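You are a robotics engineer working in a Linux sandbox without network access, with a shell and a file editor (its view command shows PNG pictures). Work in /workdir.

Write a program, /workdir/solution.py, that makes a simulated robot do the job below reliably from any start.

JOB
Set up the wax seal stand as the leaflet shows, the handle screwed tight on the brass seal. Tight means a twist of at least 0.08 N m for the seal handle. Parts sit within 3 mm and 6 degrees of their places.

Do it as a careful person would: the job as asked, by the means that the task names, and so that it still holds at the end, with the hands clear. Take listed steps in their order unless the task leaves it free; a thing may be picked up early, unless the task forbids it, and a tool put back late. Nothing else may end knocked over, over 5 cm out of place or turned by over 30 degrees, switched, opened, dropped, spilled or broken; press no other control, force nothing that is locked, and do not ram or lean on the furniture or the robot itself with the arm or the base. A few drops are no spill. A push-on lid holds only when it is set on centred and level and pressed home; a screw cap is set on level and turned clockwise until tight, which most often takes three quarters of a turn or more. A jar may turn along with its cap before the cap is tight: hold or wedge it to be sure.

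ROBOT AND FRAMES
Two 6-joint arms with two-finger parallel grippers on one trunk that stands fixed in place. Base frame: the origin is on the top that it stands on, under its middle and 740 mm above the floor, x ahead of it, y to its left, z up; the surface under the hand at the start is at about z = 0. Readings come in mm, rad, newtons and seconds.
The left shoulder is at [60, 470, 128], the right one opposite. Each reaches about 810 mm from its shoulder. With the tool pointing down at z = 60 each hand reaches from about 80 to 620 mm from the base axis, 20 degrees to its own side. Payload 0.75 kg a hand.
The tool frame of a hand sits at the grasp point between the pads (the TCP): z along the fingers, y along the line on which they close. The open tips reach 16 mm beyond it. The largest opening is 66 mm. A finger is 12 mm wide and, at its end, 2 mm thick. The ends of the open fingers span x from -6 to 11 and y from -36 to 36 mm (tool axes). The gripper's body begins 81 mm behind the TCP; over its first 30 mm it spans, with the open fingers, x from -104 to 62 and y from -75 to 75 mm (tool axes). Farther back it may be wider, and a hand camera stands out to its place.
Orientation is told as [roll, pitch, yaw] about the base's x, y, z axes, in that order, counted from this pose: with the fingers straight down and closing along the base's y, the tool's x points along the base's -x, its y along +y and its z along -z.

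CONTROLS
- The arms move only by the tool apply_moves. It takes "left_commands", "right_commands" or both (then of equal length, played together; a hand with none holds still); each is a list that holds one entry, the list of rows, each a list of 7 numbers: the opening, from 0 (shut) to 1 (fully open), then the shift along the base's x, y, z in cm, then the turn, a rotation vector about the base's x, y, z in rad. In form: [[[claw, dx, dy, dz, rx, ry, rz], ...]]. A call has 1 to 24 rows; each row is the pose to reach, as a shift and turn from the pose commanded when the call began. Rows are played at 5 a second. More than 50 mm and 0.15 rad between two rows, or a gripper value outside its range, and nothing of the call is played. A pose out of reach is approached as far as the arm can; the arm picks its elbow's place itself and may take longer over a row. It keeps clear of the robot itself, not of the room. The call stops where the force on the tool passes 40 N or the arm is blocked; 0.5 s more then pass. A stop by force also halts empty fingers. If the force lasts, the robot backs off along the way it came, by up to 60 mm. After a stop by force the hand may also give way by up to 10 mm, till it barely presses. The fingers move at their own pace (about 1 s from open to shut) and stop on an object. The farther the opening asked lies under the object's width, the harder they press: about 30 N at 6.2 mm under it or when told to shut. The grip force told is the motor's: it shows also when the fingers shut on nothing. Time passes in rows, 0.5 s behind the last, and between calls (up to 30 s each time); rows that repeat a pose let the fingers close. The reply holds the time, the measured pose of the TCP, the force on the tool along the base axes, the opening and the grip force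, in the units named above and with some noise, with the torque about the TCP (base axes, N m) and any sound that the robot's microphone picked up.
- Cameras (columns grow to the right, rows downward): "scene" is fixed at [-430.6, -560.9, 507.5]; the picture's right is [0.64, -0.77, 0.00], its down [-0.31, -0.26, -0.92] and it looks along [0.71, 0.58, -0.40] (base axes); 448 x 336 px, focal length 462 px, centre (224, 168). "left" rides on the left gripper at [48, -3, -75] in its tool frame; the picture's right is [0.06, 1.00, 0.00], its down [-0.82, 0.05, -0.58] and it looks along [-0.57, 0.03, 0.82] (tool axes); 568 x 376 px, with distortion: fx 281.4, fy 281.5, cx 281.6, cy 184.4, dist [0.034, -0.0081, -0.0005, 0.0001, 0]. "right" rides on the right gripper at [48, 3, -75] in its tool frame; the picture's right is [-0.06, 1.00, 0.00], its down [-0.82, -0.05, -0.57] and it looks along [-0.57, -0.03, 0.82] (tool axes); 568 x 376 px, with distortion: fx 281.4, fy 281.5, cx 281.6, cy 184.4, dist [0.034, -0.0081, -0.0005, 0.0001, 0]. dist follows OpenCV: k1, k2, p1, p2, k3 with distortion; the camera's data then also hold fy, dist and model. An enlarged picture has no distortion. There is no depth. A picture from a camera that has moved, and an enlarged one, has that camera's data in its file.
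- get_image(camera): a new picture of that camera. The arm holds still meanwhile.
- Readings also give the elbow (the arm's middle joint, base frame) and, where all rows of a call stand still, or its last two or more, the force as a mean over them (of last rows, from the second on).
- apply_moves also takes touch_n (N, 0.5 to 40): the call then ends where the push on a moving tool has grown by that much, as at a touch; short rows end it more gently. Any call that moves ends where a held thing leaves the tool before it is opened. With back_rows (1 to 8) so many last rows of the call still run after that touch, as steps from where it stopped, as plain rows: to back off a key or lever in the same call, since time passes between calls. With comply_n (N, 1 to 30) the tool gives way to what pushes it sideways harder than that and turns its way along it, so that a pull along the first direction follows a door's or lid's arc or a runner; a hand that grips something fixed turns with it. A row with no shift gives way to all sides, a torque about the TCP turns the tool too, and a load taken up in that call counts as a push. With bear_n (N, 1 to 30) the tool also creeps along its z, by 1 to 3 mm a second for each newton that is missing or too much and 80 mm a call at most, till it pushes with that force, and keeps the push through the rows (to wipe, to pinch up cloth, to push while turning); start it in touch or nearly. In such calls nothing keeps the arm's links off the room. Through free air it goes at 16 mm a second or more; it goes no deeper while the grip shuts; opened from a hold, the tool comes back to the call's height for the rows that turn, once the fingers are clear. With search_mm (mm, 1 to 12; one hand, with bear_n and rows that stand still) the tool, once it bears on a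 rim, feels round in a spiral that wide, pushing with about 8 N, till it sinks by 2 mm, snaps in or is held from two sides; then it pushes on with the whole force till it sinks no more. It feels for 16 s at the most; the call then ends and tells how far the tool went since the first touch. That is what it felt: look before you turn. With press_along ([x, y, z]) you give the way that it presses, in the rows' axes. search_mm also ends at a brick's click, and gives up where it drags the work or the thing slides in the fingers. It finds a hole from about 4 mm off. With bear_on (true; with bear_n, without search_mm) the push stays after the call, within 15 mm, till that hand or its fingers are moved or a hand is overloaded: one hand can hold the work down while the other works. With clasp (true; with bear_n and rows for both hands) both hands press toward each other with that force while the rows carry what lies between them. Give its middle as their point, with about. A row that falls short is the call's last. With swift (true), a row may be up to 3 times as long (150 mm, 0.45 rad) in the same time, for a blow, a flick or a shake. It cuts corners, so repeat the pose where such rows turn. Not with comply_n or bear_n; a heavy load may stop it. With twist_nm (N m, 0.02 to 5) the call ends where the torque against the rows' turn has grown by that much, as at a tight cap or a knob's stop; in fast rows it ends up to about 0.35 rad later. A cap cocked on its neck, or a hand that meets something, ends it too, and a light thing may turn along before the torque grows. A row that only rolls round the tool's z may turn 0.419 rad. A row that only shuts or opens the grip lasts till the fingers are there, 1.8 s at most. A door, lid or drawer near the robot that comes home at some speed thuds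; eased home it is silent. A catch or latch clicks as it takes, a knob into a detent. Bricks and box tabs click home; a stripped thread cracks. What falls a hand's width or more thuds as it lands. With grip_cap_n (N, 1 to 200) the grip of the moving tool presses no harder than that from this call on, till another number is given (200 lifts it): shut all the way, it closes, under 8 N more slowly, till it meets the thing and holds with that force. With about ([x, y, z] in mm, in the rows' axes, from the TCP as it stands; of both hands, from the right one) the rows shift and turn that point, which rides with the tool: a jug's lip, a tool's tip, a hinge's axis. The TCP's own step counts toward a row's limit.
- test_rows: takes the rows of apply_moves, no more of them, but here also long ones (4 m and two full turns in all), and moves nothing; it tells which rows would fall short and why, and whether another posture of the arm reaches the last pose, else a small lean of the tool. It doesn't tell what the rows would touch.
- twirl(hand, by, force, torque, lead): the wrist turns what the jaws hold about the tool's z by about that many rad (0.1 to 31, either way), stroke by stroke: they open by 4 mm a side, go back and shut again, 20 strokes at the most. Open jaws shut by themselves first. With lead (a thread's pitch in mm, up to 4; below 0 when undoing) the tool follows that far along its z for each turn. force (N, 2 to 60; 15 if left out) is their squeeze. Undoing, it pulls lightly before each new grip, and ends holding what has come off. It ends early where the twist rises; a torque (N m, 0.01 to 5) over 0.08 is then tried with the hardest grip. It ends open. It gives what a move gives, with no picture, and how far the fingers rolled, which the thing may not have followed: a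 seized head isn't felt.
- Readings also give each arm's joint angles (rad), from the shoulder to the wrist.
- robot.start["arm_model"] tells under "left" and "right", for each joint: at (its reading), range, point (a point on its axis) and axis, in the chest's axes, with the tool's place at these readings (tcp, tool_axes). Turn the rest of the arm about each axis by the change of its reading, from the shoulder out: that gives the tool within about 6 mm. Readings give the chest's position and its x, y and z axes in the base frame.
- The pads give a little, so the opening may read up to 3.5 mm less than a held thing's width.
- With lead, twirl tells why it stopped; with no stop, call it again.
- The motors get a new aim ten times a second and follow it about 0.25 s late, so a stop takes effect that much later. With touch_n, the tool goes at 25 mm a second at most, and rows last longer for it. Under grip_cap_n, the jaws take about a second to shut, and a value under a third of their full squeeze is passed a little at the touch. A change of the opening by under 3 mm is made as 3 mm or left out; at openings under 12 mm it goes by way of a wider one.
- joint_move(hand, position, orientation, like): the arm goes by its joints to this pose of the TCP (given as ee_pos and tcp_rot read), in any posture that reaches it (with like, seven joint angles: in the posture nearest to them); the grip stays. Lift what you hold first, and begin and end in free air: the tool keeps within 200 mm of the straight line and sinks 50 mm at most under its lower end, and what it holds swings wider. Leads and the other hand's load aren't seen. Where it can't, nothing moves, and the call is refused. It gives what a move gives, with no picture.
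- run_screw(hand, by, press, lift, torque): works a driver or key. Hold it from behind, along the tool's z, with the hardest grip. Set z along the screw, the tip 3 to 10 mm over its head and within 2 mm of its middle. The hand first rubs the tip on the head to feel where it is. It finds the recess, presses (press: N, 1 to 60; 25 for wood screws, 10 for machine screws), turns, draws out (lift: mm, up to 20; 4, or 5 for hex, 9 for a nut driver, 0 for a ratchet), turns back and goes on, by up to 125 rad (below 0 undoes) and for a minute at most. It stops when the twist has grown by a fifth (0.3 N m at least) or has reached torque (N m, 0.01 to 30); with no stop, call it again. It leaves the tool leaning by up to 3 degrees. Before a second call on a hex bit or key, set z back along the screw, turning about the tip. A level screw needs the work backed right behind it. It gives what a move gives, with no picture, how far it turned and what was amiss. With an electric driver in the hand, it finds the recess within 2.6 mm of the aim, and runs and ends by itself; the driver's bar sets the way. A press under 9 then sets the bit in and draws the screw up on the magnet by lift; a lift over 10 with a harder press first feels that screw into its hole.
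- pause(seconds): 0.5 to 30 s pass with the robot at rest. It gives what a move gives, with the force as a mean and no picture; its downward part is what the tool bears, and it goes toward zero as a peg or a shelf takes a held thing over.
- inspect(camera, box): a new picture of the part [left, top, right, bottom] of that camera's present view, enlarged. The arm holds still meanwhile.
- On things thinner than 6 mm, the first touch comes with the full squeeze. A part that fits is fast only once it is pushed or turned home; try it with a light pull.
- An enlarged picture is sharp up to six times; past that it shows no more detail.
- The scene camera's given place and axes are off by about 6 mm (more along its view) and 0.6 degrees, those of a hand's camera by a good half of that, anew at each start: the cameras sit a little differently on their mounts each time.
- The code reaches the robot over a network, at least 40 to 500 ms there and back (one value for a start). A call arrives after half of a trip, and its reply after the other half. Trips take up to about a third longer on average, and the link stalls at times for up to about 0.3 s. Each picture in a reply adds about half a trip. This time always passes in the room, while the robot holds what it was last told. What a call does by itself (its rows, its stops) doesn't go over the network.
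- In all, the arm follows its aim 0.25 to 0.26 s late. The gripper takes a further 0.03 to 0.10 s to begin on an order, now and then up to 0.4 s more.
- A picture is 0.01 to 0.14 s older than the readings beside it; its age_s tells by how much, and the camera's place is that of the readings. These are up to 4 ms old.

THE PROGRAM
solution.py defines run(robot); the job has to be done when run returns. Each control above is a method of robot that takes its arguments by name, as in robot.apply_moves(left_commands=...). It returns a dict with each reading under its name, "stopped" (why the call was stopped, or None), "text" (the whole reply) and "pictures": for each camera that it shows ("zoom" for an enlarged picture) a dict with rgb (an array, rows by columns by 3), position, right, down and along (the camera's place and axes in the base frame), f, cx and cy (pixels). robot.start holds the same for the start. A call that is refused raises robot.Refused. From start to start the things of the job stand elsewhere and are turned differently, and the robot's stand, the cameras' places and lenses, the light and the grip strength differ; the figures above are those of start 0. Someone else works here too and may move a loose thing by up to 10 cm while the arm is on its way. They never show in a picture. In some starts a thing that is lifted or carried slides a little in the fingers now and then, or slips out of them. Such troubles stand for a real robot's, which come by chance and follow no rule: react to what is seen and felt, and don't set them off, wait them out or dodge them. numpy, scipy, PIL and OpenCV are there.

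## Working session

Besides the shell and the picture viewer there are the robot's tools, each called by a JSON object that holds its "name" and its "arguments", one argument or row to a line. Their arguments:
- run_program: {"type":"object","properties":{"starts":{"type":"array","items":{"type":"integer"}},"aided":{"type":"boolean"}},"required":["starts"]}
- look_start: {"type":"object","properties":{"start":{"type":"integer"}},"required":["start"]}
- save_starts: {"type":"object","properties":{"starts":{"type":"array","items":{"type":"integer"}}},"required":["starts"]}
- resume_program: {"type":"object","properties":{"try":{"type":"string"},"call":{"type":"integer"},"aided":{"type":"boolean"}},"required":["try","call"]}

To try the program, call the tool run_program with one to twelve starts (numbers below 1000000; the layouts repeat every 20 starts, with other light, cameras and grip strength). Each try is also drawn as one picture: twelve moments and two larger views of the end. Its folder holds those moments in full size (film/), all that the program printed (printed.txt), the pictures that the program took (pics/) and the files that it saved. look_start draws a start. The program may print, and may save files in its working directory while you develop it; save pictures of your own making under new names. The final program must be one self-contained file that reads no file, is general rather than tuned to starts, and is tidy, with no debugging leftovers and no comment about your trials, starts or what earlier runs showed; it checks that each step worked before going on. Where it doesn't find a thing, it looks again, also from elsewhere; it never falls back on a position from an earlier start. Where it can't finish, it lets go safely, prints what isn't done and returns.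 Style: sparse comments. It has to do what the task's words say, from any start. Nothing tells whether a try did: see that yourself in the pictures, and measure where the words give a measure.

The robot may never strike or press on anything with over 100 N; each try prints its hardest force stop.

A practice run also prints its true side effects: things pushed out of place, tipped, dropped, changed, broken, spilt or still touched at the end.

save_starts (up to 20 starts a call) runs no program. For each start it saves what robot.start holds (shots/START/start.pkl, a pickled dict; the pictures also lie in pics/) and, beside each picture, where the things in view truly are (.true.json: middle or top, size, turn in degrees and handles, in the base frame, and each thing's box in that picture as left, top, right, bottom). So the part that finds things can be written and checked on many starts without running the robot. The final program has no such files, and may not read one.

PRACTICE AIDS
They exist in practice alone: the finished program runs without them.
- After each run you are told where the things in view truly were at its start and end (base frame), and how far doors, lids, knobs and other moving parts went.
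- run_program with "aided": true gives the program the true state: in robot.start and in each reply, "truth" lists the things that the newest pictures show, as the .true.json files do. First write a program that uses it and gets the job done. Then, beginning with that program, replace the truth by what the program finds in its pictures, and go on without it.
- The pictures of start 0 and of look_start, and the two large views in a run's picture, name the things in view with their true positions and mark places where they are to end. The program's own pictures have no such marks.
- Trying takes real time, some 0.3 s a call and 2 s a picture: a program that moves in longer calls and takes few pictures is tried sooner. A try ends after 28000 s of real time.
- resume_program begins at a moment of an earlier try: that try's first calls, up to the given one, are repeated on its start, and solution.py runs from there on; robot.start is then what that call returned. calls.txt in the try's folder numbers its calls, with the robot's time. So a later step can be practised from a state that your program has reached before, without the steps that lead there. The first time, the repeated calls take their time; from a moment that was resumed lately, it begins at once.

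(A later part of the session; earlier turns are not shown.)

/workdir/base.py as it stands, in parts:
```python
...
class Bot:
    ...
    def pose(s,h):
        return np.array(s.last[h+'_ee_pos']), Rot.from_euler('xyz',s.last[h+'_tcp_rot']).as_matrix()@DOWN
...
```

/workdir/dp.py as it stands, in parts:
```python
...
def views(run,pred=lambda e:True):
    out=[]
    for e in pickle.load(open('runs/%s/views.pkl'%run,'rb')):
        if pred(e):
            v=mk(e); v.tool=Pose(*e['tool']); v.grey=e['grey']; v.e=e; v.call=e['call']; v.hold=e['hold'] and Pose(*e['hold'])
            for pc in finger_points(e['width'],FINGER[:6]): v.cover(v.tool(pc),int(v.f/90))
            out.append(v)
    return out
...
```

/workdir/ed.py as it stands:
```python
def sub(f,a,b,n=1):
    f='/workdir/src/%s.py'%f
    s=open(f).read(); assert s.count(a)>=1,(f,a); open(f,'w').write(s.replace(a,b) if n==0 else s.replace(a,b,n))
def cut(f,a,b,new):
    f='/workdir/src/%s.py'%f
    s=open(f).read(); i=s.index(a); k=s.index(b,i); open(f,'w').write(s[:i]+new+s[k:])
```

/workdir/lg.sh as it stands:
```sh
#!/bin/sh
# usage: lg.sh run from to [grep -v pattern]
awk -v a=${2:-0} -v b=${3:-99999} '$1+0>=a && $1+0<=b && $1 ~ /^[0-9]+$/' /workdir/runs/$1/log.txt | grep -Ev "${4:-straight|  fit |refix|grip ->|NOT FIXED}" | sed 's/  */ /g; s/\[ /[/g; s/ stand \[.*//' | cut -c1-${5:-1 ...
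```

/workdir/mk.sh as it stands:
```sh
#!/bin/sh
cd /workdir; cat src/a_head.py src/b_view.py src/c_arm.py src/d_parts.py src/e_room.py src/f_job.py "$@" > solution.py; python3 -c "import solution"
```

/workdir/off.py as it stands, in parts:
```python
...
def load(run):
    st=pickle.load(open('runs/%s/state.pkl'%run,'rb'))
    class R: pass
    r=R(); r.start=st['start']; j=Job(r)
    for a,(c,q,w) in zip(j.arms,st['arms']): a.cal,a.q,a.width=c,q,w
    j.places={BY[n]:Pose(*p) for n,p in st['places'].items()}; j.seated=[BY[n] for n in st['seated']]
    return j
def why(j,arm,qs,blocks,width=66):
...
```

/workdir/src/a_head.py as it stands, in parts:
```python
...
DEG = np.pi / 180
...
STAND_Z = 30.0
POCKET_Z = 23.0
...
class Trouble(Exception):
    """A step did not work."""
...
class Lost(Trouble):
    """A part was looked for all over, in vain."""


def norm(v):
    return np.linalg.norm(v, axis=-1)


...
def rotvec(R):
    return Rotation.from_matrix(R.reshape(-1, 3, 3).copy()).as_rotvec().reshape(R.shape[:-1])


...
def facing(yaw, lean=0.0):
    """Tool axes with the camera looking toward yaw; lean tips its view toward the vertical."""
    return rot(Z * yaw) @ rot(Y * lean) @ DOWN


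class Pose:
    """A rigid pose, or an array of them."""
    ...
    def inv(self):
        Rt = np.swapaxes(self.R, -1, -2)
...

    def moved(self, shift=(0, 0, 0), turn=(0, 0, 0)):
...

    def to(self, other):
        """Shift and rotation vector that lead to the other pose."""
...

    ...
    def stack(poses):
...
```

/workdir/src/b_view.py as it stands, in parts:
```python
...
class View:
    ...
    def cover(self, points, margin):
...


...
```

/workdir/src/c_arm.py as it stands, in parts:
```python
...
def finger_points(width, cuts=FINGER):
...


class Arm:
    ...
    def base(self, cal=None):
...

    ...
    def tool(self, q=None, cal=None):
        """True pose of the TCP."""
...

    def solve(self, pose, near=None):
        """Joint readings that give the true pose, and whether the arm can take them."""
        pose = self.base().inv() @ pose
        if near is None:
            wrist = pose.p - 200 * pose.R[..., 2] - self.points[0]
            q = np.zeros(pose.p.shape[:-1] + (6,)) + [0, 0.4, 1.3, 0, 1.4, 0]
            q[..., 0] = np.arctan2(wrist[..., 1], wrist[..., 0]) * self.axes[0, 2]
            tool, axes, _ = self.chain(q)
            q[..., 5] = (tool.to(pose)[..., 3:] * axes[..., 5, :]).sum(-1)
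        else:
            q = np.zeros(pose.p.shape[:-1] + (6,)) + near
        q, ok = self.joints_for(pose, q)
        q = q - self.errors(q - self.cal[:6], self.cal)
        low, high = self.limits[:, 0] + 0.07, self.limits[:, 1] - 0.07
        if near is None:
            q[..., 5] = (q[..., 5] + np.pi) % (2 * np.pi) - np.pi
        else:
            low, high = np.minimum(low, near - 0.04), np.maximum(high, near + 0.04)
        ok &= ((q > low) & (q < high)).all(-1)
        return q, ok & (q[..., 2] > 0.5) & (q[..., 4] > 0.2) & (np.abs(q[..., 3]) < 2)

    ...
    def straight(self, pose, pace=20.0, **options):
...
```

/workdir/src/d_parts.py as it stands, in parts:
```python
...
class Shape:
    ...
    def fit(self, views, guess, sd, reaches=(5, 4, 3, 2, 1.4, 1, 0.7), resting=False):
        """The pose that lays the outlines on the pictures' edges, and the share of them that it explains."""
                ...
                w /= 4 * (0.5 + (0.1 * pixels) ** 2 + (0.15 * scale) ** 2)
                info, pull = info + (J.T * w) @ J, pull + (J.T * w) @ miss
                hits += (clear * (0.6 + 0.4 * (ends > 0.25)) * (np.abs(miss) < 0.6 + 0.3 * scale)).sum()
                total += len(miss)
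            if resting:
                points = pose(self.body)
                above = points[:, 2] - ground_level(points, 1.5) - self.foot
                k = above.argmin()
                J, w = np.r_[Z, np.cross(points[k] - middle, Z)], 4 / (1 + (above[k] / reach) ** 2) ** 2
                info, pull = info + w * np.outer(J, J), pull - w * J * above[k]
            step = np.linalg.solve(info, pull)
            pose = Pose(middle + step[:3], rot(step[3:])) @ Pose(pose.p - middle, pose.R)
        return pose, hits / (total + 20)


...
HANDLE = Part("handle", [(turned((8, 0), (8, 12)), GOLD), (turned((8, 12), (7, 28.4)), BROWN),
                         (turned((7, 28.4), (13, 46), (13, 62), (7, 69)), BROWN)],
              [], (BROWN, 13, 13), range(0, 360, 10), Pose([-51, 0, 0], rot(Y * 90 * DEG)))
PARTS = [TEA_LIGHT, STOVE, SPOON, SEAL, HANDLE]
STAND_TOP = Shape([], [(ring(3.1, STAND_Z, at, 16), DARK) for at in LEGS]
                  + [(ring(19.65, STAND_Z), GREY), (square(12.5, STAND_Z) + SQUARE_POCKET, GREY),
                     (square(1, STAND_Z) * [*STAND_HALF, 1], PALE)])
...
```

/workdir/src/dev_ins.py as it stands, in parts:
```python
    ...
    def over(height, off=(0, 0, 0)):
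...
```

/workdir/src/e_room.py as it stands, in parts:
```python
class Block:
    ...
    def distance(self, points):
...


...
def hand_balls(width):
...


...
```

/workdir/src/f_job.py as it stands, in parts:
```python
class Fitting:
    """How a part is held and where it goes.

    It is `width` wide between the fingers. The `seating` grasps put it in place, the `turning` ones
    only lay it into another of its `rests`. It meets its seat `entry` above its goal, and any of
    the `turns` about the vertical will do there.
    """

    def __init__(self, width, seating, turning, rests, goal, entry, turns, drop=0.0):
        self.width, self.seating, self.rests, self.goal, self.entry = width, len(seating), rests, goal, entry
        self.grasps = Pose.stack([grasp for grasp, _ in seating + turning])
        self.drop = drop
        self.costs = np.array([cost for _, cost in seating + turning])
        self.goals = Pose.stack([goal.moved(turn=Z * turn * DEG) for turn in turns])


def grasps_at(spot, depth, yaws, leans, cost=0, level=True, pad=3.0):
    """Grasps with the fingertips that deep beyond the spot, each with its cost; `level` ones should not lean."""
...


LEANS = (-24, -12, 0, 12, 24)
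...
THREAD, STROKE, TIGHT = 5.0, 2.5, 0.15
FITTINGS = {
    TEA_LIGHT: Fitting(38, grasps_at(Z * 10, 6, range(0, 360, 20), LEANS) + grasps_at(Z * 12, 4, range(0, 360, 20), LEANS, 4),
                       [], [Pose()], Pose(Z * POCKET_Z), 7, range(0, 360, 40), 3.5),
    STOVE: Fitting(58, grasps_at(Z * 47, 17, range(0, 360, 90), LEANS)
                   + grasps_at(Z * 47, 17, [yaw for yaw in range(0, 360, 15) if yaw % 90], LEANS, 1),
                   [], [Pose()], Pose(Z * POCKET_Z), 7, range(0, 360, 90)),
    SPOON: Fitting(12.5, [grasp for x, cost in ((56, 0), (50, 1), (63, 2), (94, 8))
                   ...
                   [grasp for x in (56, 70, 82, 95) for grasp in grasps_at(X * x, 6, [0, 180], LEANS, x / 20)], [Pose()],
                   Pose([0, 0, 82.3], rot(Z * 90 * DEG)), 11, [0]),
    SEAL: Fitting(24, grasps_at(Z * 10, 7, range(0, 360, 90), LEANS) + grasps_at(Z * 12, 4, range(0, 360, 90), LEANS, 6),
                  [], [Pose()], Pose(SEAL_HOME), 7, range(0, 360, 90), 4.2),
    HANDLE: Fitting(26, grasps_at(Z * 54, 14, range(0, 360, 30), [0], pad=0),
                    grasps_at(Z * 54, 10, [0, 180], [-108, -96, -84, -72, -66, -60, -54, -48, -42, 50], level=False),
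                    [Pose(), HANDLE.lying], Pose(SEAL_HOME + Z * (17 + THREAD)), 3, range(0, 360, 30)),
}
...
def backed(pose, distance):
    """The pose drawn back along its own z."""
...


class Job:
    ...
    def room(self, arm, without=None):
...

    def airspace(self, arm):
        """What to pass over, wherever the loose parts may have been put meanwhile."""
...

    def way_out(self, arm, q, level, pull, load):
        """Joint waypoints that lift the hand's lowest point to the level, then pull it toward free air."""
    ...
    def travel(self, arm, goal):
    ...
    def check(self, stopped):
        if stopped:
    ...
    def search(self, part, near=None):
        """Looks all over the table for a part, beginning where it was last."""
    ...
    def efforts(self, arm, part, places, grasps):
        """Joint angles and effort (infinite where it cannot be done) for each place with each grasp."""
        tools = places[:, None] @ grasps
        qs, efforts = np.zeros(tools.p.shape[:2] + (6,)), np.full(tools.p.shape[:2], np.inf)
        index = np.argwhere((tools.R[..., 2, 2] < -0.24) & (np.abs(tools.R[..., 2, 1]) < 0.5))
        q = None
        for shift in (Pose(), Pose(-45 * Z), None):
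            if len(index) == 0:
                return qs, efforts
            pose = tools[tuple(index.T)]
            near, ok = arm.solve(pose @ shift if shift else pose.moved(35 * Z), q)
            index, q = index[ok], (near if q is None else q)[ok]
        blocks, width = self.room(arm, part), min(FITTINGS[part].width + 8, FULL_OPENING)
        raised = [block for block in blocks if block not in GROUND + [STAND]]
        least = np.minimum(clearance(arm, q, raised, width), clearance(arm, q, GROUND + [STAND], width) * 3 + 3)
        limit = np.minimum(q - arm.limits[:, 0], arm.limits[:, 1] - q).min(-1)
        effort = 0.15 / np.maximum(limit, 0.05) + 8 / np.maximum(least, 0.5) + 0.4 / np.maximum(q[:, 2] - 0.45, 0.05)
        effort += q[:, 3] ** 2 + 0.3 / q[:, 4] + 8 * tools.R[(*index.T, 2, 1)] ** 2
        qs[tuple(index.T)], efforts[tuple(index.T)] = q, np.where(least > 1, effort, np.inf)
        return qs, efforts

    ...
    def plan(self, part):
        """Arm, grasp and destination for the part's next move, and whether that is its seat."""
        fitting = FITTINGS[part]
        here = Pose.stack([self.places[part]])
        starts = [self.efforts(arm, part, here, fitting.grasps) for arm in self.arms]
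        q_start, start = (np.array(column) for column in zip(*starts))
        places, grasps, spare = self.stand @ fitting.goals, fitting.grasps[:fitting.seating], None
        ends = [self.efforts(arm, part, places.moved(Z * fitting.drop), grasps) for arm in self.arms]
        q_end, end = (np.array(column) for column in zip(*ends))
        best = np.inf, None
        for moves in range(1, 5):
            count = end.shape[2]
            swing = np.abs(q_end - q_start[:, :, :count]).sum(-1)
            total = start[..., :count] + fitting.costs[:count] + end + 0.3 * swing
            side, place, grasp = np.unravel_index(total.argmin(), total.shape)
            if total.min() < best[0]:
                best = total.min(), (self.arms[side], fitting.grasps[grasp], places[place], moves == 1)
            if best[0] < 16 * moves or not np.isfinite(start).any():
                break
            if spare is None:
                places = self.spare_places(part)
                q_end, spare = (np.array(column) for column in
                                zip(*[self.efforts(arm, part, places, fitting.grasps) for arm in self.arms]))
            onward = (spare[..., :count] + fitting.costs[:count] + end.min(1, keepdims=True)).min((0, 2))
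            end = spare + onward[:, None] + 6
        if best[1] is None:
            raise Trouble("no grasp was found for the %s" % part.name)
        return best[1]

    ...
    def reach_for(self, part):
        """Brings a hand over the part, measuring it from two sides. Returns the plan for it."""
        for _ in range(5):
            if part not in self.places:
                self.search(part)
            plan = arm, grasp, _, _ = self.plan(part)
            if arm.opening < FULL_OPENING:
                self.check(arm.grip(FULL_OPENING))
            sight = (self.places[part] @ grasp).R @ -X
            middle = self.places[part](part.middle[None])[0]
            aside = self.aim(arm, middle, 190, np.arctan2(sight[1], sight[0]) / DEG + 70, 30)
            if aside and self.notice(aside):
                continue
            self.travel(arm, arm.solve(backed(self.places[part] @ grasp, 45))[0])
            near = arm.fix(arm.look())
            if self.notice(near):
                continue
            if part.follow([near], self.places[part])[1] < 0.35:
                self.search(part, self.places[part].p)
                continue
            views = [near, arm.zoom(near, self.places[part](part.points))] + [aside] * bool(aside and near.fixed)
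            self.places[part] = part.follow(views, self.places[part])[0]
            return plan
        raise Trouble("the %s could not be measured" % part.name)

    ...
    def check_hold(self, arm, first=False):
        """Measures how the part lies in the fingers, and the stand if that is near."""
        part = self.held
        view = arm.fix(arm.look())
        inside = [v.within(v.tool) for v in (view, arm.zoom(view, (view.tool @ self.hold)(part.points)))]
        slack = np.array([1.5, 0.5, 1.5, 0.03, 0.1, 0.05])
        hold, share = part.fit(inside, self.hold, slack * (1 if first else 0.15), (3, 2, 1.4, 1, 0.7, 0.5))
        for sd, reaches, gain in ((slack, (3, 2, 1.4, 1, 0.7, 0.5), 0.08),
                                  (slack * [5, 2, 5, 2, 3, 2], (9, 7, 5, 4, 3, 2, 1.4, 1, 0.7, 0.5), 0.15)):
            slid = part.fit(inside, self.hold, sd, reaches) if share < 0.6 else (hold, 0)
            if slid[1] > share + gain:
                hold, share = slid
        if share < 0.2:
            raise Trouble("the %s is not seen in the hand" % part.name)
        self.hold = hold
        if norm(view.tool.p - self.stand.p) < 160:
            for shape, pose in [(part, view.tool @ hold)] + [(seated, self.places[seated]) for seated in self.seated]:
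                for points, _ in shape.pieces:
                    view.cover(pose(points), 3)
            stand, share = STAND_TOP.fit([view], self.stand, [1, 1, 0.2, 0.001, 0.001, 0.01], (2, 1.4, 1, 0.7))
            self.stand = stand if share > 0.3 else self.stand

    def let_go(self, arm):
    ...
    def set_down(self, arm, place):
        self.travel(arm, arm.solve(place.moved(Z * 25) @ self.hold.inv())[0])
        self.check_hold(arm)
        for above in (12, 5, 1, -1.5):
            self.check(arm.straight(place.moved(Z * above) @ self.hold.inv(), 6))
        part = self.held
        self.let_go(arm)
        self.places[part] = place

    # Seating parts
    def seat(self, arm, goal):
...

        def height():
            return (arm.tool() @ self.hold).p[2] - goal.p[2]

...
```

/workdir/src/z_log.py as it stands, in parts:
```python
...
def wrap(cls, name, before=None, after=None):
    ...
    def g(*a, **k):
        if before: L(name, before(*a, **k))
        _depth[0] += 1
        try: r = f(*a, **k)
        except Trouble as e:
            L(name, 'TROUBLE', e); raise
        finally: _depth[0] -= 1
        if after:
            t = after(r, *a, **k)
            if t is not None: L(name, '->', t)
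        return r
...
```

```bash
cd /workdir; cat > t1.py <<'E'
import pickle,glob,numpy as np
np.set_printoptions(suppress=True,linewidth=200,precision=2)
for f in sorted(glob.glob('runs/024_*/land.pkl')):
    D=pickle.load(open(f,'rb'))
    for side in ('left','right'):
      for sc in 'BFGH':
        E=np.array([np.c_[e[:,:3]@r,e[:,:3]@np.cross([0,0,1],r),e[:,2]] for s,y,c,e,r in D if s==side and c==sc])
        rms=lambda a:np.sqrt((a**2).mean(0))
        d=np.diff(E,axis=1)
        print(f[5:15],side,sc,'rad',rms(E[...,0]),'tan',rms(E[...,1]),'z',rms(E[:,-2:,2]),'laststep',rms(d[:,-1]),'ok',(np.hypot(*(E[:,-2,:2]*.67+E[:,-1,:2]*.33).T)<.5).mean().round(2))
E
python3 t1.py
```

```text
024_start0 left B rad [0.75 0.78 0.57 0.86 0.59 0.47] tan [0.62 0.59 0.57 0.51 0.49 0.43] z [1.79 2.09] laststep [0.76 0.51 2.39] ok 0.43
024_start0 left F rad [1.13 1.44 1.01 0.89 1.01 1.01] tan [0.63 0.55 0.73 0.86 0.87 0.94] z [2.5  2.88] laststep [0.39 0.16 1.21] ok 0.29
024_start0 left G rad [1.25 0.85 0.44 0.33 0.55 0.61] tan [0.47 0.51 0.57 0.66 0.53 0.7 ] z [1.16 1.83] laststep [1.03 0.65 1.97] ok 0.57
024_start0 left H rad [1.36 0.92 0.58 0.78 0.59 0.62] tan [0.86 4.07 1.83 0.58 0.61 0.55] z [2.02 1.47] laststep [0.65 0.84 2.69] ok 0.21
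024_start0 right B rad [0.79 0.65 0.47 0.91 0.53 0.87] tan [0.77 0.57 0.81 0.47 0.79 0.43] z [1.27 2.85] laststep [0.92 0.96 2.8 ] ok 0.43
024_start0 right F rad [1.04 0.87 1.07 1.02 1.03 0.98] tan [0.6  0.64 0.62 0.72 0.73 0.74] z [3.09 2.74] laststep [0.48 0.17 3.78] ok 0.07
024_start0 right G rad [0.79 1.4  1.35 1.5  1.63 1.72] tan [0.69 0.32 0.44 0.54 0.52 0.43] z [5.13 5.92] laststep [1.11 0.64 1.84] ok 0.43
024_start0 right H rad [1.6  0.78 0.84 0.63 0.45 0.51] tan [0.87 3.78 1.66 0.77 0.78 0.87] z [2.59 3.4 ] laststep [0.79 0.4  2.32] ok 0.29
024_start3 left B rad [1.14 0.99 0.85 0.74 0.99 0.64] tan [0.66 0.46 0.58 0.53 0.68 0.38] z [3.98 1.81] laststep [1.09 0.93 4.61] ok 0.29
024_start3 left F rad [1.13 0.89 0.95 0.91 0.76 0.97] tan [0.57 0.64 0.77 0.72 0.82 0.91] z [2.2  2.46] laststep [0.54 0.25 1.18] ok 0.29
024_start3 left G rad [0.81 0.88 1.09 1.02 1.12 1.04] tan [0.7  0.76 0.52 0.55 0.63 0.75] z [1.03 1.8 ] laststep [0.44 0.81 1.92] ok 0.36
024_start3 left H rad [0.91 1.02 0.73 0.87 0.67 0.7 ] tan [0.75 3.85 1.79 0.6  0.61 0.53] z [2.75 3.24] laststep [0.95 0.36 1.73] ok 0.36
024_start3 right B rad [0.94 1.08 0.7  0.57 1.16 0.92] tan [1.14 0.5  0.73 0.44 0.5  0.56] z [2.18 2.03] laststep [1.83 0.59 3.77] ok 0.5
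024_start3 right F rad [0.93 0.7  0.75 0.79 1.01 0.94] tan [0.58 0.67 0.75 0.75 0.79 0.87] z [3.22 3.13] laststep [0.51 0.23 1.96] ok 0.0
024_start3 right G rad [0.73 0.59 0.37 0.5  0.38 0.49] tan [0.68 0.5  0.74 0.93 0.69 0.83] z [2.84 1.84] laststep [0.71 0.64 2.08] ok 0.43
024_start3 right H rad [0.85 0.71 0.95 0.94 1.17 0.71] tan [1.16 3.78 1.9  0.7  0.63 0.61] z [5.73 4.4 ] laststep [1.26 0.65 5.83] ok 0.29
```

```bash
cd /workdir && cat > t1.py <<'E'
import pickle,glob,numpy as np
np.set_printoptions(suppress=True,linewidth=200,precision=2)
D=pickle.load(open('runs/024_start0/land.pkl','rb'))
for k in list(range(56,64))+list(range(92,96)):
    s,y,c,e,r=D[k]
    q0,l0,q,l=[np.degrees(e[:,6+6*i:12+6*i]) for i in range(4)]
    print(s,y,c,'z err',e[:,2],'| dq2',(q-q0)[:,1],'lag2',l[:,1],'| dq3',(q-q0)[:,2],'lag3',l[:,2])
E
python3 t1.py; sed -n 1,30p src/dev_fric.py
```

```text
right 0 B z err [-2.54  0.36 -0.25 -0.25 -1.25 -0.14] | dq2 [-0.01 -0.   -0.09 -0.14  0.07 -0.02] lag2 [-0.9  -0.9  -0.9  -0.79  0.72  0.9 ] | dq3 [4.46 0.21 0.74 0.62 0.36 0.39] lag3 [0.39 0.39 0.39 0.39 0.03 0.11]
right 0 F z err [-0.7  -0.53 -0.73 -0.43  0.46  0.37] | dq2 [ 0.03 -0.08  0.05  0.05 -0.07  0.03] lag2 [0.82 0.9  0.89 0.89 0.9  0.9 ] | dq3 [-2.44  0.86  0.43  0.24  0.23  0.54] lag3 [-0.39  0.33  0.33  0.33  0.33  0.33]
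right 0 G z err [-1.09 -0.9   1.3   2.01 -0.09 -0.09] | dq2 [ 0.    0.16  0.02 -0.05  0.05  0.08] lag2 [0.9  0.85 0.83 0.88 0.9  0.9 ] | dq3 [-2.17  0.47  0.03  0.32  0.61  0.45] lag3 [-0.39  0.37  0.37  0.37  0.37  0.37]
right 0 H z err [-3.36  1.83 -1.26  2.04 -0.07  0.93] | dq2 [-0.05 -0.17  0.   -0.04 -0.01 -0.01] lag2 [-0.9  -0.87 -0.14 -0.1  -0.09 -0.08] | dq3 [-1.9  -0.34  1.16  0.01  0.81  0.4 ] lag3 [-0.44 -0.14  0.44  0.44  0.44  0.44]
right 0 B z err [ 1.01  3.5  -3.48  2.52 -0.29 -0.88] | dq2 [-0.09  0.1   0.04  0.2   0.02  0.05] lag2 [0.9  0.9  0.9  0.87 0.79 0.88] | dq3 [-2.23  0.12  1.74 -1.09  0.79  0.6 ] lag3 [-0.46  0.46  0.46 -0.36  0.36  0.36]
right 0 F z err [-0.03  1.27 -0.53 -0.92 -0.12  0.07] | dq2 [ 0.14  0.04  0.08 -0.01  0.06 -0.  ] lag2 [0.86 0.88 0.86 0.9  0.87 0.9 ] | dq3 [-2.88  0.45  0.69  0.48  0.04  0.54] lag3 [-0.34  0.4   0.4   0.4   0.4   0.4 ]
right 0 G z err [-2.39  0.39  0.7  -0.2   1.29 -1.31] | dq2 [ 0.   -0.51 -0.22 -0.02 -0.03 -0.08] lag2 [-0.9  -0.9  -0.72 -0.7  -0.68 -0.59] | dq3 [-1.99  1.08  0.79  0.59  0.05  1.21] lag3 [-0.32  0.36  0.36  0.36  0.36  0.36]
right 0 H z err [-0.14  4.05 -1.23  0.17 -1.32  1.27] | dq2 [-0.13  0.09  0.11  0.11  0.47 -0.01] lag2 [0.9 0.9 0.9 0.9 0.9 0.9] | dq3 [-2.66 -0.57  1.4   0.12 -0.11  0.09] lag3 [-0.46 -0.46  0.36  0.25  0.36  0.36]
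right 60 B z err [ 7.49 -4.71  1.11 -2.9   0.07  6.78] | dq2 [-0.13  0.58  0.65  0.17 -1.71 -0.14] lag2 [ 0.9  0.9  0.9 -0.9 -0.9  0.9] | dq3 [-3.56  2.05 -1.85  0.84  2.91 -0.46] lag3 [-0.68  0.49 -0.37  0.54  0.54 -0.54]
right 60 F z err [-0.47 -6.88 -6.19 -3.99 -3.19 -4.8 ] | dq2 [ 2.69 -0.2  -0.34 -0.05  0.09 -0.53] lag2 [ 0.9  -0.9  -0.75 -0.9  -0.9  -0.9 ] | dq3 [-6.23  2.4   0.98  0.06 -0.03  1.89] lag3 [-0.54  0.58  0.58  0.58  0.58  0.58]
right 60 G z err [ 1.94 -5.46  1.84  4.92 -0.28  2.03] | dq2 [-0.27 -0.   -0.41 -0.12 -0.08 -0.43] lag2 [ 0.01 -0.15 -0.9  -0.78 -0.7  -0.9 ] | dq3 [-3.28  2.22 -0.15  0.01  1.44  0.94] lag3 [-0.63  0.46  0.46  0.46  0.46  0.46]
right 60 H z err [ 3.98 -1.82 -0.82 -4.54 -0.16  3.04] | dq2 [ 1.3   0.22 -0.06 -0.95 -0.62 -0.02] lag2 [ 0.91 -0.66 -0.91 -0.91 -0.91 -0.89] | dq3 [-5.34  1.11  0.5   3.08  0.7  -0.01] lag3 [-0.35  0.41  0.41  0.41  0.41  0.41]
import pickle
def run(robot):
    a=Arm(robot,'right'); log=[]
    cmd=[a.chain(a.q)[0]]
    send=a.send
    def send2(start,poses,**o):
        r=send(start,poses,**o); st=start.to(poses[-1]); cmd[0]=cmd[0].moved(st[:3],st[3:])
        log.append((tag,a.joints_for(cmd[0],a.q)[0],a.q.copy(),a.reply['time_s'])); return r
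    a.send=send2
    tag='go'
    q,ok=a.solve(Pose([230,-100,190],facing(60*DEG))); a.follow([q])
    tag='wait'
    for k in range(4): a.send(Pose(),[Pose()]*(1 if k<2 else 20))
    def jog(dq,n=2):
        qc=a.joints_for(cmd[0],a.q)[0]; a.send(cmd[0],[a.chain(qc+dq)[0]]*n)
    for sg in(1,-1,1):
        tag='ramp%d'%sg
        for k in range(14): jog(sg*np.array([1,2,1,1,1,1])*.12*DEG)
    tag='go'
    for p,yaw in(([230,-100,190],60),([300,-200,180],10),([150,-150,180],100),([300,0,180],90)):
        T=Pose(p,facing(yaw*DEG)); tag='go'; q,ok=a.solve(T); a.follow([q]); tag='stage'; es=[]
        for dz in(25,40,47,51,53,55): G=T.moved(-Z*dz); a.straight(G,10); es.append(G.to(a.tool())[:3])
        print(np.round(es,1).tolist())
    pickle.dump(log,open('log.pkl','wb'))
```

```bash
cd /workdir && cat > t1.py <<'E'
from dp import *
BY={p.name:p for p in PARTS}
for run in ('023_start0','023_start3'):
    stand=Pose(); out=[]
    for v in views(run,lambda e:e['held'] and e['K'][0,0]<300 and norm(e['tool'][0])<160):
        part=BY[v.e['held']]
        for pts,_ in part.pieces: v.cover((v.tool@v.hold)(pts),3)
        a=STAND_TOP.fit([v],stand,[1,1,.2,.001,.001,.01],(2,1.4,1,.7))
        b=STAND_TOP.fit([v],stand,[4,4,.2,.001,.001,.03],(7,5,4,3,2,1.4,1,.7))
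        out.append('%d %s %.2f | %s %.2f %s'%(v.call,a[0].p[:2].round(1),a[1],b[0].p[:2].round(1),b[1],'' if v.e['fixed'] else 'NF'))
        stand=max(a,b,key=lambda f:f[1])[0]
    print(run); print('\n'.join(out[::2]))
E
python3 t1.py | sed 's/  */ /g'
```

```text
023_start0
42 [ 0.6 -0.1] 0.46 | [ 0.7 -0. ] 0.48 
50 [0. 0.2] 0.61 | [0. 0.2] 0.60 
66 [-0.6 -0.5] 0.63 | [-0.6 -0.6] 0.63 
75 [-0.8 -1.7] 0.62 | [-0.8 -1.7] 0.62 
91 [-1.1 -1.6] 0.63 | [-1.1 -1.6] 0.63 
100 [-1.1 -1.4] 0.60 | [-1.1 -1.4] 0.60 
112 [-0.8 -1.3] 0.60 | [-0.8 -1.3] 0.60 
121 [-1.7 -0.2] 0.19 | [-4.6 -5.4] 0.71 
137 [-4.7 -5.4] 0.66 | [-4.7 -5.4] 0.67 
146 [-3.8 -6.3] 0.70 | [-3.8 -6.3] 0.70 
155 [-4. -6.3] 0.70 | [-4. -6.3] 0.71 
165 [-3.9 -6.2] 0.71 | [-3.9 -6.2] 0.71 
176 [-3.9 -6.1] 0.69 | [-3.9 -6.1] 0.69 
187 [-4.1 -6.1] 0.69 | [-4.1 -6.1] 0.69 
198 [-4. -6.2] 0.69 | [-4. -6.2] 0.69 
210 [-3.9 -5.9] 0.65 | [-3.9 -5.9] 0.67 
023_start3
59 [0. 0.] 0.00 | [0. 0.] 0.00 
67 [0.1 0.2] 0.63 | [0.1 0.2] 0.63 
77 [0.2 0.2] 0.64 | [0.2 0.2] 0.64 
86 [-2.7 2.3] 0.63 | [-2.7 2.6] 0.63 
94 [-2.5 2.6] 0.63 | [-2.5 2.6] 0.63 
102 [-2.5 2.6] 0.64 | [-2.5 2.6] 0.64 
110 [-2.6 2.4] 0.63 | [-2.6 2.4] 0.63 
119 [-2.7 5. ] 0.05 | [ 1. 10.2] 0.17 
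135 [ 4.6 12. ] 0.61 | [ 4.6 12. ] 0.61 
144 [ 4.7 12.2] 0.62 | [ 4.7 12.3] 0.62 
156 [ 4.5 12.1] 0.56 | [ 4.5 12.1] 0.54 
165 [ 4.6 11.8] 0.54 | [ 4.6 11.8] 0.54 
173 [ 4.6 12.1] 0.54 | [ 4.6 12.1] 0.54 
185 [ 4.7 12.1] 0.55 | [ 4.7 12.1] 0.55 
220 [ 4.6 11.9] 0.51 | [ 4.6 11.9] 0.51 
236 [ 4.5 11.9] 0.52 | [ 4.5 11.9] 0.52 
245 [ 4.4 12.5] 0.52 | [ 4.4 12.5] 0.52 
261 [ 4.7 12.2] 0.51 | [ 4.7 12.2] 0.51 
272 [ 4.5 12.3] 0.22 | [ 4.3 12.3] 0.22 
```

```bash
cd /workdir && cat > t1.py <<'E'
from dp import *
for run in ('021_start2','021_start9','022_start4','022_start1','022_start5','019_start2'):
  for name in ('tea light','seal'):
    out=[]
    for v in views(run,lambda e:e['held']==name and e['K'][0,0]<300):
        tips=v.hold.inv()(np.concatenate(finger_points(v.e['width'])))[:,2].min()
        out.append('%.1f/%.1f'%(tips,(v.tool@v.hold).p[2]-23))
    if out: print(run,name,' '.join(out))
E
python3 t1.py; ./lg.sh 022_start1 200 262 | cut -c1-170;  ./lg.sh 022_start5 55 70
```

```text
021_start2 seal 2.6/0.8 2.2/0.1 1.5/28.4 1.5/10.5 1.5/6.7 1.5/8.5 1.5/5.5
021_start9 seal 3.2/-1.6 3.3/29.8 3.3/9.1 3.3/5.8 3.3/7.4 3.3/6.5 3.3/10.1 3.3/5.7 3.3/10.3 3.3/6.4 3.3/8.1 3.3/2.7
022_start4 tea light 4.7/-1.2 3.3/28.6 3.4/9.6 3.6/3.2
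022_start4 seal 3.0/0.9 2.7/30.1 2.8/10.4 2.8/4.7
022_start1 tea light 4.1/-1.6 4.0/29.5 3.7/8.4 3.7/4.0
022_start1 seal 2.6/-2.9 2.8/20.1 2.9/14.6 2.8/4.3
022_start5 tea light 3.9/-0.5 4.0/23.2 3.8/11.0 3.8/4.2
019_start2 seal 2.8/-0.7 1.9/28.6 1.9/9.9 1.9/4.9
 202 find -> handle [-53.94 -156.31 15.22] [-2.4 83.8 2.7] 0.60
 202 notice -> True
 202 plan -> handle right grasp [0.22 -153.13 27.47] [171.2 5. -52.2] lean 34 goal [-40. -160. 8.] [0. 0. 180.] False
 207 notice -> True
 207 plan -> handle right grasp [5.55 -155.43 23.38] [1.1 -164.3 0.1] lean 16 goal [20. -200. 8.] [0. 0. -30.] False
 215 follow handle 3 [-52.6 -155.93 15.25] [-2.2 84.1 2.5] moved [0.31 0.27 -0.99 0.12 -3.54 2.27] 0.85
 215 take right handle 
 228 check_hold -> handle part [-52.37 -156.24 27.15] [-2.3 83.4 1.8]
 228 set_down right 
 230 empty_hands 
 232 set_down right 
 236 check_hold -> handle part [-9.76 -183.41 41.24] [22.3 81.7 -24.5]
 240 let_go right
 243 review 
 249 in_place -> True spoon miss [-0.43 0.64 0.23 -0.11 -0.54 0.04]
 255 in_place -> True seal miss [-0.32 -0.03 -0.44 -0.04 0.11 0. ]
 255 move handle
 255 reach_for handle
 255 plan -> handle right grasp [37.55 -210.13 28.42] [-158.7 42.5 48.5] lean 34 goal [-40. -160. 8.] [0. 0. 150.] False
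 260 find -> handle [-13.6 -186.31 16.19] [29.4 87.2 -29.1] 0.79
 260 notice -> True
 260 plan TROUBLE no grasp was found for the handle
 260 reach_for TROUBLE no grasp was found for the handle
 260 move TROUBLE no grasp was found for the handle
 260 empty_hands 
 58 check_hold -> tea light part [2.09 -1.12 33.99] [-0.5 0.1 0.3]
 62 check_hold -> tea light part [0.34 0.18 26.96] [-0.9 -0.1 -0.5]
 63 let_go left
 68 in_place -> True tea light miss [0.07 0.54 0.23 0.13 0.11 -0.11]
 68 move stove
 68 reach_for stove
 68 plan -> stove right grasp [111.38 18.36 53.81] [177.7 -28.7 0. ] lean 0 goal [0.25 0.11 22.9 ] [-0. 0. 90.1] True
 68 reach_for TROUBLE there is no free way for the left arm
 68 move TROUBLE there is no free way for the left arm
 68 empty_hands 
 70 empty_hands TROUBLE a pose is out of reach
 70 empty_hands 
```

```bash
cd /workdir && cat src/dev_slip.py | head -24; cat > t2.py <<'E'
from off import *
j=load('022_start5'); a=j.arms[0]
print(a.q,a.tool().p,a.limits, a.base().p)
goal=a.solve(a.base() @ Pose([320, a.sign * 400, 230], facing(-0.3 * a.sign)))[0]; print(goal)
for lv in (0,47,60,74,100): print(lv, j.way_out(a,a.q,lv,0,None) is not None)
why(j,a,[a.q],j.airspace(a),a.width)
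j=load('022_start1'); print({p.name:(q.p.round(),np.degrees(rotvec(q.R)).round()) for p,q in j.places.items()})
f=FITTINGS[HANDLE]
for a in j.arms:
    e=j.efforts(a,HANDLE,Pose.stack([j.places[HANDLE]]),f.grasps)[1][0]; print(a.side,e[f.seating:])
E
python3 t2.py; ./lg.sh 022_start5 60 69 xxx
```

```text
def _run(self):
    self.survey()
    for k in range(10):
        depth = (4.5, 9.5)[k % 2]
        FITTINGS[SEAL] = Fitting(24, grasps_at(Z * 12, depth, range(0, 360, 90), [0]), [], [Pose()], Pose([-50, -150, 8]), 7, range(0, 360, 90))
        try:
            arm, grasp, place, final = self.reach_for(SEAL)
            L('DEPTH', depth)
            self.take(arm, SEAL, grasp)
            L('FORCE', arm.reply[arm.side + '_finger_force'], arm.width)
            home = self.places[SEAL]
            for shift in (20 * Z, 40 * X, -40 * X, -20 * Z):
                self.check(arm.straight(arm.tool().moved(shift), 20))
                L('FORCE', arm.reply[arm.side + '_finger_force'], arm.width)
            h = self.hold
            self.check_hold(arm, True)
            L('SLID', h.to(self.hold) * [1, 1, 1, 57, 57, 57])
            self.set_down(arm, home)
        except Trouble:
            self.recover(SEAL)
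Job.run = _run
[ 1.27  1.04  0.3  -0.04  1.84  2.65] [-3.1   2.57 96.63] [[-3.05  3.05]
 [-1.82  1.22]
 [ 0.03  3.11]
 [-3.05  3.05]
 [-1.83  2.2 ]
 [-3.05  3.05]] [-240.87   75.08   -0.22]
[ 0.26 -0.3   1.87 -0.01  1.55 -0.03]
0 False
47 False
60 False
74 False
100 False
[ 1.27  1.04  0.3  -0.04  1.84  2.65] [-3.  3. 97.] hand 18 blk [114.  17.   0.] ball [  8.4 -23.6  16.    0. ] | fore 133 [-256.   75.   -0.] | elbow 331 | other 170
{'tea light': (array([ 0., -0., 23.]), array([  0.,  -1., -40.])), 'stove': (array([-1.,  1., 23.]), array([0., 1., 0.])), 'spoon': (array([ 0.,  1., 83.]), array([-1., -0., 90.])), 'seal': (array([  0., -68.,  23.]), array([-0.,  0., -0.])), 'handle': (array([ -14., -186.,   16.]), array([ 29.,  87., -29.]))}
left [inf inf inf inf inf inf inf inf inf inf inf inf inf inf inf inf inf inf inf inf]
right [inf inf inf inf inf inf inf inf inf inf inf inf inf inf inf inf inf inf inf inf]
 60 straight -> err [-0. 0.22 1.36] F [-7.5 24.5 -4.8] 
 62 fit tea light moved [0.36 -0.03 0.19 -0.03 0.93 0.01] 0.51
 62 fit tea light moved [-0.03 -0.3 0.94 -0.46 0.36 1.27] 0.58
 62 fit tea light moved [1.75 1.09 0.08 -4.12 4.42 0.9 ] 0.53
 62 check_hold -> tea light part [0.34 0.18 26.96] [-0.9 -0.1 -0.5]
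 63 straight -> err [0.53 -2.37 6.43] F [-9.7 30.8 -4.2] 
 63 let_go left
 64 grip -> 47 47.2
 65 straight -> err [-0.29 -0.26 0.63] F [-0.7 4.4 2.1] 
 66 straight -> err [-0.92 0.32 -1.1 ] F [-2.2 8.7 0.3] 
 68 fit tea light moved [0.07 0.54 0.23 0.13 0.11 -0.11] 0.67
 68 fit tea light moved [0.03 0.65 0.15 0.39 0.29 -0.45] 0.68
 68 fit tea light moved [0.03 0.59 -6.8 0.25 0.29 1.55] 0.68
 68 in_place -> True tea light miss [0.07 0.54 0.23 0.13 0.11 -0.11]
 68 move stove
 68 reach_for stove
 68 plan -> stove right grasp [111.38 18.36 53.81] [177.7 -28.7 0. ] lean 0 goal [0.25 0.11 22.9 ] [-0. 0. 90.1] True
 68 reach_for TROUBLE there is no free way for the left arm
 68 move TROUBLE there is no free way for the left arm
 68 empty_hands 
 69 grip -> 47.2 47.2
```

```bash
cd /workdir && cat > t2.py <<'E'
from off import *
j=load('022_start1'); a=j.arms[1]; f=FITTINGS[HANDLE]; H=j.places[HANDLE]
print(H.p,H.R, H(np.array([[0,0,54.]])))
for g in range(f.seating,len(f.costs)):
    T=H@f.grasps[g]; q,ok=a.solve(T); q2,ok2=a.solve(backed(T,45),q)
    if T.R[2,2]<-.24: print(g,'%.2f %.2f'%(T.R[2,2],T.R[2,1]),ok,ok2,q,end=' '); P=a.tool(q)(hand_balls(34)[:,:3]); bl=j.room(a,HANDLE); d=np.array([b.distance(P)-hand_balls(34)[:,3] for b in bl]).min(1); print(d.min().round(1),bl[d.argmin()].pose.p)
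E
python3 t2.py;  ./lg.sh 022_start1 215 241 "xx" | grep -v fit | cut -c1-120
```

```text
[ -13.6  -186.31   16.19] [[-0.01  0.61  0.8 ]
 [ 0.01  0.8  -0.61]
 [-1.   -0.   -0.01]] [[  29.35 -219.03   15.51]]
12 -0.95 -0.00 True True [ 1.07  0.23  2.04 -0.38  0.96  2.  ] -3.6 [20.  0.  0.]
13 -1.00 -0.00 True True [ 0.95  0.2   2.05 -0.13  0.91  1.73] -2.9 [20.  0.  0.]
14 -0.99 -0.00 True True [0.83 0.21 2.05 0.14 0.91 1.44] -3.0 [20.  0.  0.]
15 -0.95 -0.00 True True [0.72 0.24 2.03 0.38 0.98 1.17] -3.4 [20.  0.  0.]
16 -0.91 -0.00 True True [0.66 0.27 2.02 0.48 1.03 1.06] -3.5 [20.  0.  0.]
17 -0.86 -0.00 True True [0.61 0.31 2.01 0.57 1.09 0.96] -3.4 [20.  0.  0.]
18 -0.80 -0.00 True True [0.57 0.35 1.99 0.65 1.16 0.87] -9.3 [352.78   0.    70.26]
19 -0.73 -0.00 True True [0.53 0.4  1.97 0.72 1.23 0.8 ] -18.4 [352.78   0.    70.26]
20 -0.66 -0.00 True True [0.49 0.45 1.95 0.78 1.3  0.74] -26.3 [352.78   0.    70.26]
31 -0.76 0.00 True True [ 0.55  0.37  1.99  0.7   1.2  -2.31] -3.6 [20.  0.  0.]
 215 follow handle 3 [-52.6 -155.93 15.25] [-2.2 84.1 2.5] moved [0.31 0.27 -0.99 0.12 -3.54 2.27] 0.85
 215 take right handle 
 216 grip -> 35 34.9
 217 straight -> err [-0.94 -0.52 0.28] F [6. 7.2 2. ] 
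 218 straight -> err [0.4 0.91 3. ] F [2.9 2.1 5.3] 
 219 straight -> err [-0.2 -0.43 0.18] F [1.9 2.1 4.8] 
 220 straight -> err [-0.38 -0.6 -1.5 ] F [1.1 -0.3 4.8] 
 221 straight -> err [0.35 -0.6 -1.29] F [7.5 12.2 -2.6] 
 222 straight -> err [0.25 -0.6 -1.09] F [5.3 6.2 -6.2] 
 223 straight -> err [-0.26 0.1 1.12] F [3.7 3.9 -5.8] 
 224 straight -> err [1.04 -0.5 1.31] F [-4. -5.1 0.6] 
 225 grip -> 0 24.5
 226 straight -> err [0.14 -0.17 -1.73] F [-1.1 -0.4 -8.6] 
 228 check_hold -> handle part [-52.37 -156.24 27.15] [-2.3 83.4 1.8]
 228 set_down right 
 230 empty_hands 
 231 grip -> 0 24.5
 232 straight -> err [-0.02 -0.37 -0.93] F [-0.4 0.3 -7.9] 
 232 set_down right 
 236 check_hold -> handle part [-9.76 -183.41 41.24] [22.3 81.7 -24.5]
 237 straight -> err [-0.38 0.24 -0.12] F [1.8 1.2 5.6] 
 238 straight -> err [-0.83 0.22 0.2 ] F [1.4 2.5 5.5] 
 239 straight -> err [-0.97 -0.1 -0.49] F [1.4 1.7 5.4] 
 240 straight -> err [-0.58 -0.2 0.31] F [0.2 0.6 8.8] 
 240 let_go right
 241 grip -> 35 35.3
```

```bash
cd /workdir && python3 - <<'E'
from ed import *
sub('d_parts','''                J, w = np.r_[Z, np.cross(points[k] - middle, Z)], 4 / (1 + (above[k] / reach) ** 2) ** 2
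''','''                J = np.r_[Z, np.cross(points[k] - middle, Z)]
                w = 4 / (1 + (above[k] / (reach if above[k] > 0 else max(reach, 4))) ** 2) ** 2
''')
sub('c_arm','''        if near is None:
            q[..., 5] = (q[..., 5] + np.pi) % (2 * np.pi) - np.pi
        else:
            low, high = np.minimum(low, near - 0.04), np.maximum(high, near + 0.04)
        ok &= ((q > low) & (q < high)).all(-1)
        return q, ok & (q[..., 2] > 0.5) & (q[..., 4] > 0.2) & (np.abs(q[..., 3]) < 2)
''','''        low[2:5], high[3] = (0.5, -2, 0.2), 2
        if near is None:
            q[..., 5] = (q[..., 5] + np.pi) % (2 * np.pi) - np.pi
        else:
            low, high = np.minimum(low, near - 0.04), np.maximum(high, near + 0.04)
        return q, ok & ((q > low) & (q < high)).all(-1)
''')
cut('f_job','''        q = None
        for shift in''','''        blocks, width = self.room''','''        q, bend = None, np.full(len(index), np.pi)
        for shift in (Pose(), Pose(-45 * Z), None):
            if len(index) == 0:
                return qs, efforts
            pose = tools[tuple(index.T)]
            near, ok = arm.solve(pose @ shift if shift else pose.moved(35 * Z), q)
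            index, q, bend = index[ok], (near if q is None else q)[ok], np.minimum(bend, near[:, 2])[ok]
''')
sub('f_job','0.4 / np.maximum(q[:, 2] - 0.45, 0.05)','0.25 / np.maximum(bend - 0.45, 0.05) ** 2')
cut('f_job','''        def height():
''','''        self.let_go(arm)

    def tighten''','''        def offset():
            return (arm.tool() @ self.hold).p - (self.stand @ goal).p

        def lowest():
            """The height at which the fingertips reach the stand's top."""
            return max(STAND_Z - over(0)(finger_points(arm.width)[0])[:, 2].min(), 0)

        def lined_up(slack):
            """Sinks in small steps, until it happens to hover right over the seat."""
            for above in (4, 2.5, 1.5, 1):
                pose = over(entry + above)
                if norm(arm.tool().to(pose)[3:]) < 0.5 * DEG:
                    pose = arm.tool().moved(Z * (entry + above) - offset())
                self.check(arm.straight(pose))
                if offset()[2] < entry + 2.5 and norm(offset()[:2]) < slack:
                    return True
                if offset()[2] < entry + 0.3:
                    return False
            return False

        self.travel(arm, arm.solve(over(entry + 22))[0])
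        self.check_hold(arm)
        self.check(arm.straight(over(entry + 13), 8))
        for attempt in range(24):
            self.check(arm.straight(over(entry + 7), 8))
            if attempt % 3 == 0:
                self.check_hold(arm)
            floor = max(entry - 4, lowest())
            if lined_up(FITTINGS[part].slack * (1 + attempt / 20)) or offset()[2] < entry - 1.2:
                self.check(arm.straight(arm.tool().moved(Z * min(floor - offset()[2], 0)), 2))
                self.check_hold(arm)
                if offset()[2] < (entry + floor) / 2 + 0.3:
                    break
            self.check(arm.straight(arm.tool().moved(Z * (entry + 10 - offset()[2])), 8))
        else:
            raise Trouble("the %s did not go in" % part.name)
        if part is HANDLE:
            goal = goal.moved(turn=-Z * np.clip(arm.limits[5, 1] - 0.2 - arm.q[5], 0, 0.8))
            self.check(arm.straight(over(-0.5)))
        elif offset()[2] > lowest() + 1.5:
            self.check(arm.straight(over(lowest()), 2))
''')
sub('f_job','''[1, 1, 0.2, 0.001, 0.001, 0.01], (2, 1.4, 1, 0.7))
            self.stand = stand if share > 0.3 else self.stand''','''[3, 3, 0.2, 0.001, 0.001, 0.02])
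            self.stand = stand if share > 0.35 else self.stand''')
sub('f_job','''    only lay it into another of its `rests`. It meets its seat `entry` above its goal, and any of
    the `turns` about the vertical will do there.
''','''    only lay it into another of its `rests`. It meets its seat `entry` above its goal, with this much
    `slack`, and any of the `turns` about the vertical will do there. It is let go `drop` above it.
''')
sub('f_job','goal, entry, turns, drop=0.0):','goal, entry, slack, turns, drop=0.0):')
sub('f_job','        self.drop = drop\n','        self.slack, self.drop = slack, drop\n')
sub('f_job','grasps_at(Z * 10, 6, range(0, 360, 20), LEANS)','grasps_at(Z * 10, 4.8, range(0, 360, 20), LEANS)')
sub('f_job','7, range(0, 360, 40), 3.5)','7, 0.55, range(0, 360, 40), 2.5)')
sub('f_job','Pose(Z * POCKET_Z), 7, range(0, 360, 90)),','Pose(Z * POCKET_Z), 7, 0.55, range(0, 360, 90)),')
sub('f_job','11, [0])','11, 0.7, [0])')
sub('f_job','grasps_at(Z * 10, 7, range(0, 360, 90), LEANS)','grasps_at(Z * 10, 5.3, range(0, 360, 90), LEANS)')
sub('f_job','7, range(0, 360, 90), 4.2)','7, 0.5, range(0, 360, 90), 3)')
sub('f_job','(17 + THREAD)), 3,','(17 + THREAD)), 3, 0.6,')
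sub('f_job','''            plan = arm, grasp, _, _ = self.plan(part)
''','''            plan = self.plan(part)
            if plan is None:
                self.search(part, self.places[part].p)
                continue
            arm, grasp, _, _ = plan
''')
sub('f_job','''        if best[1] is None:
            raise Trouble("no grasp was found for the %s" % part.name)
''','')
sub('f_job','''and whether that is its seat."""''','''and whether that is its seat; or None."""''')
sub('f_job','''        raise Trouble("the %s could not be measured" % part.name)''','''        raise Lost("no way was found to take the %s" % part.name)''')
sub('a_head','A part was looked for all over, in vain.','A part is nowhere to be seen, or out of reach.')
sub('z_log',"""        except Trouble as e:
""","""        except (Trouble, _job[0].robot.Refused) as e:
""")
E
./mk.sh src/z_log.py
```

```text
(no output)
```

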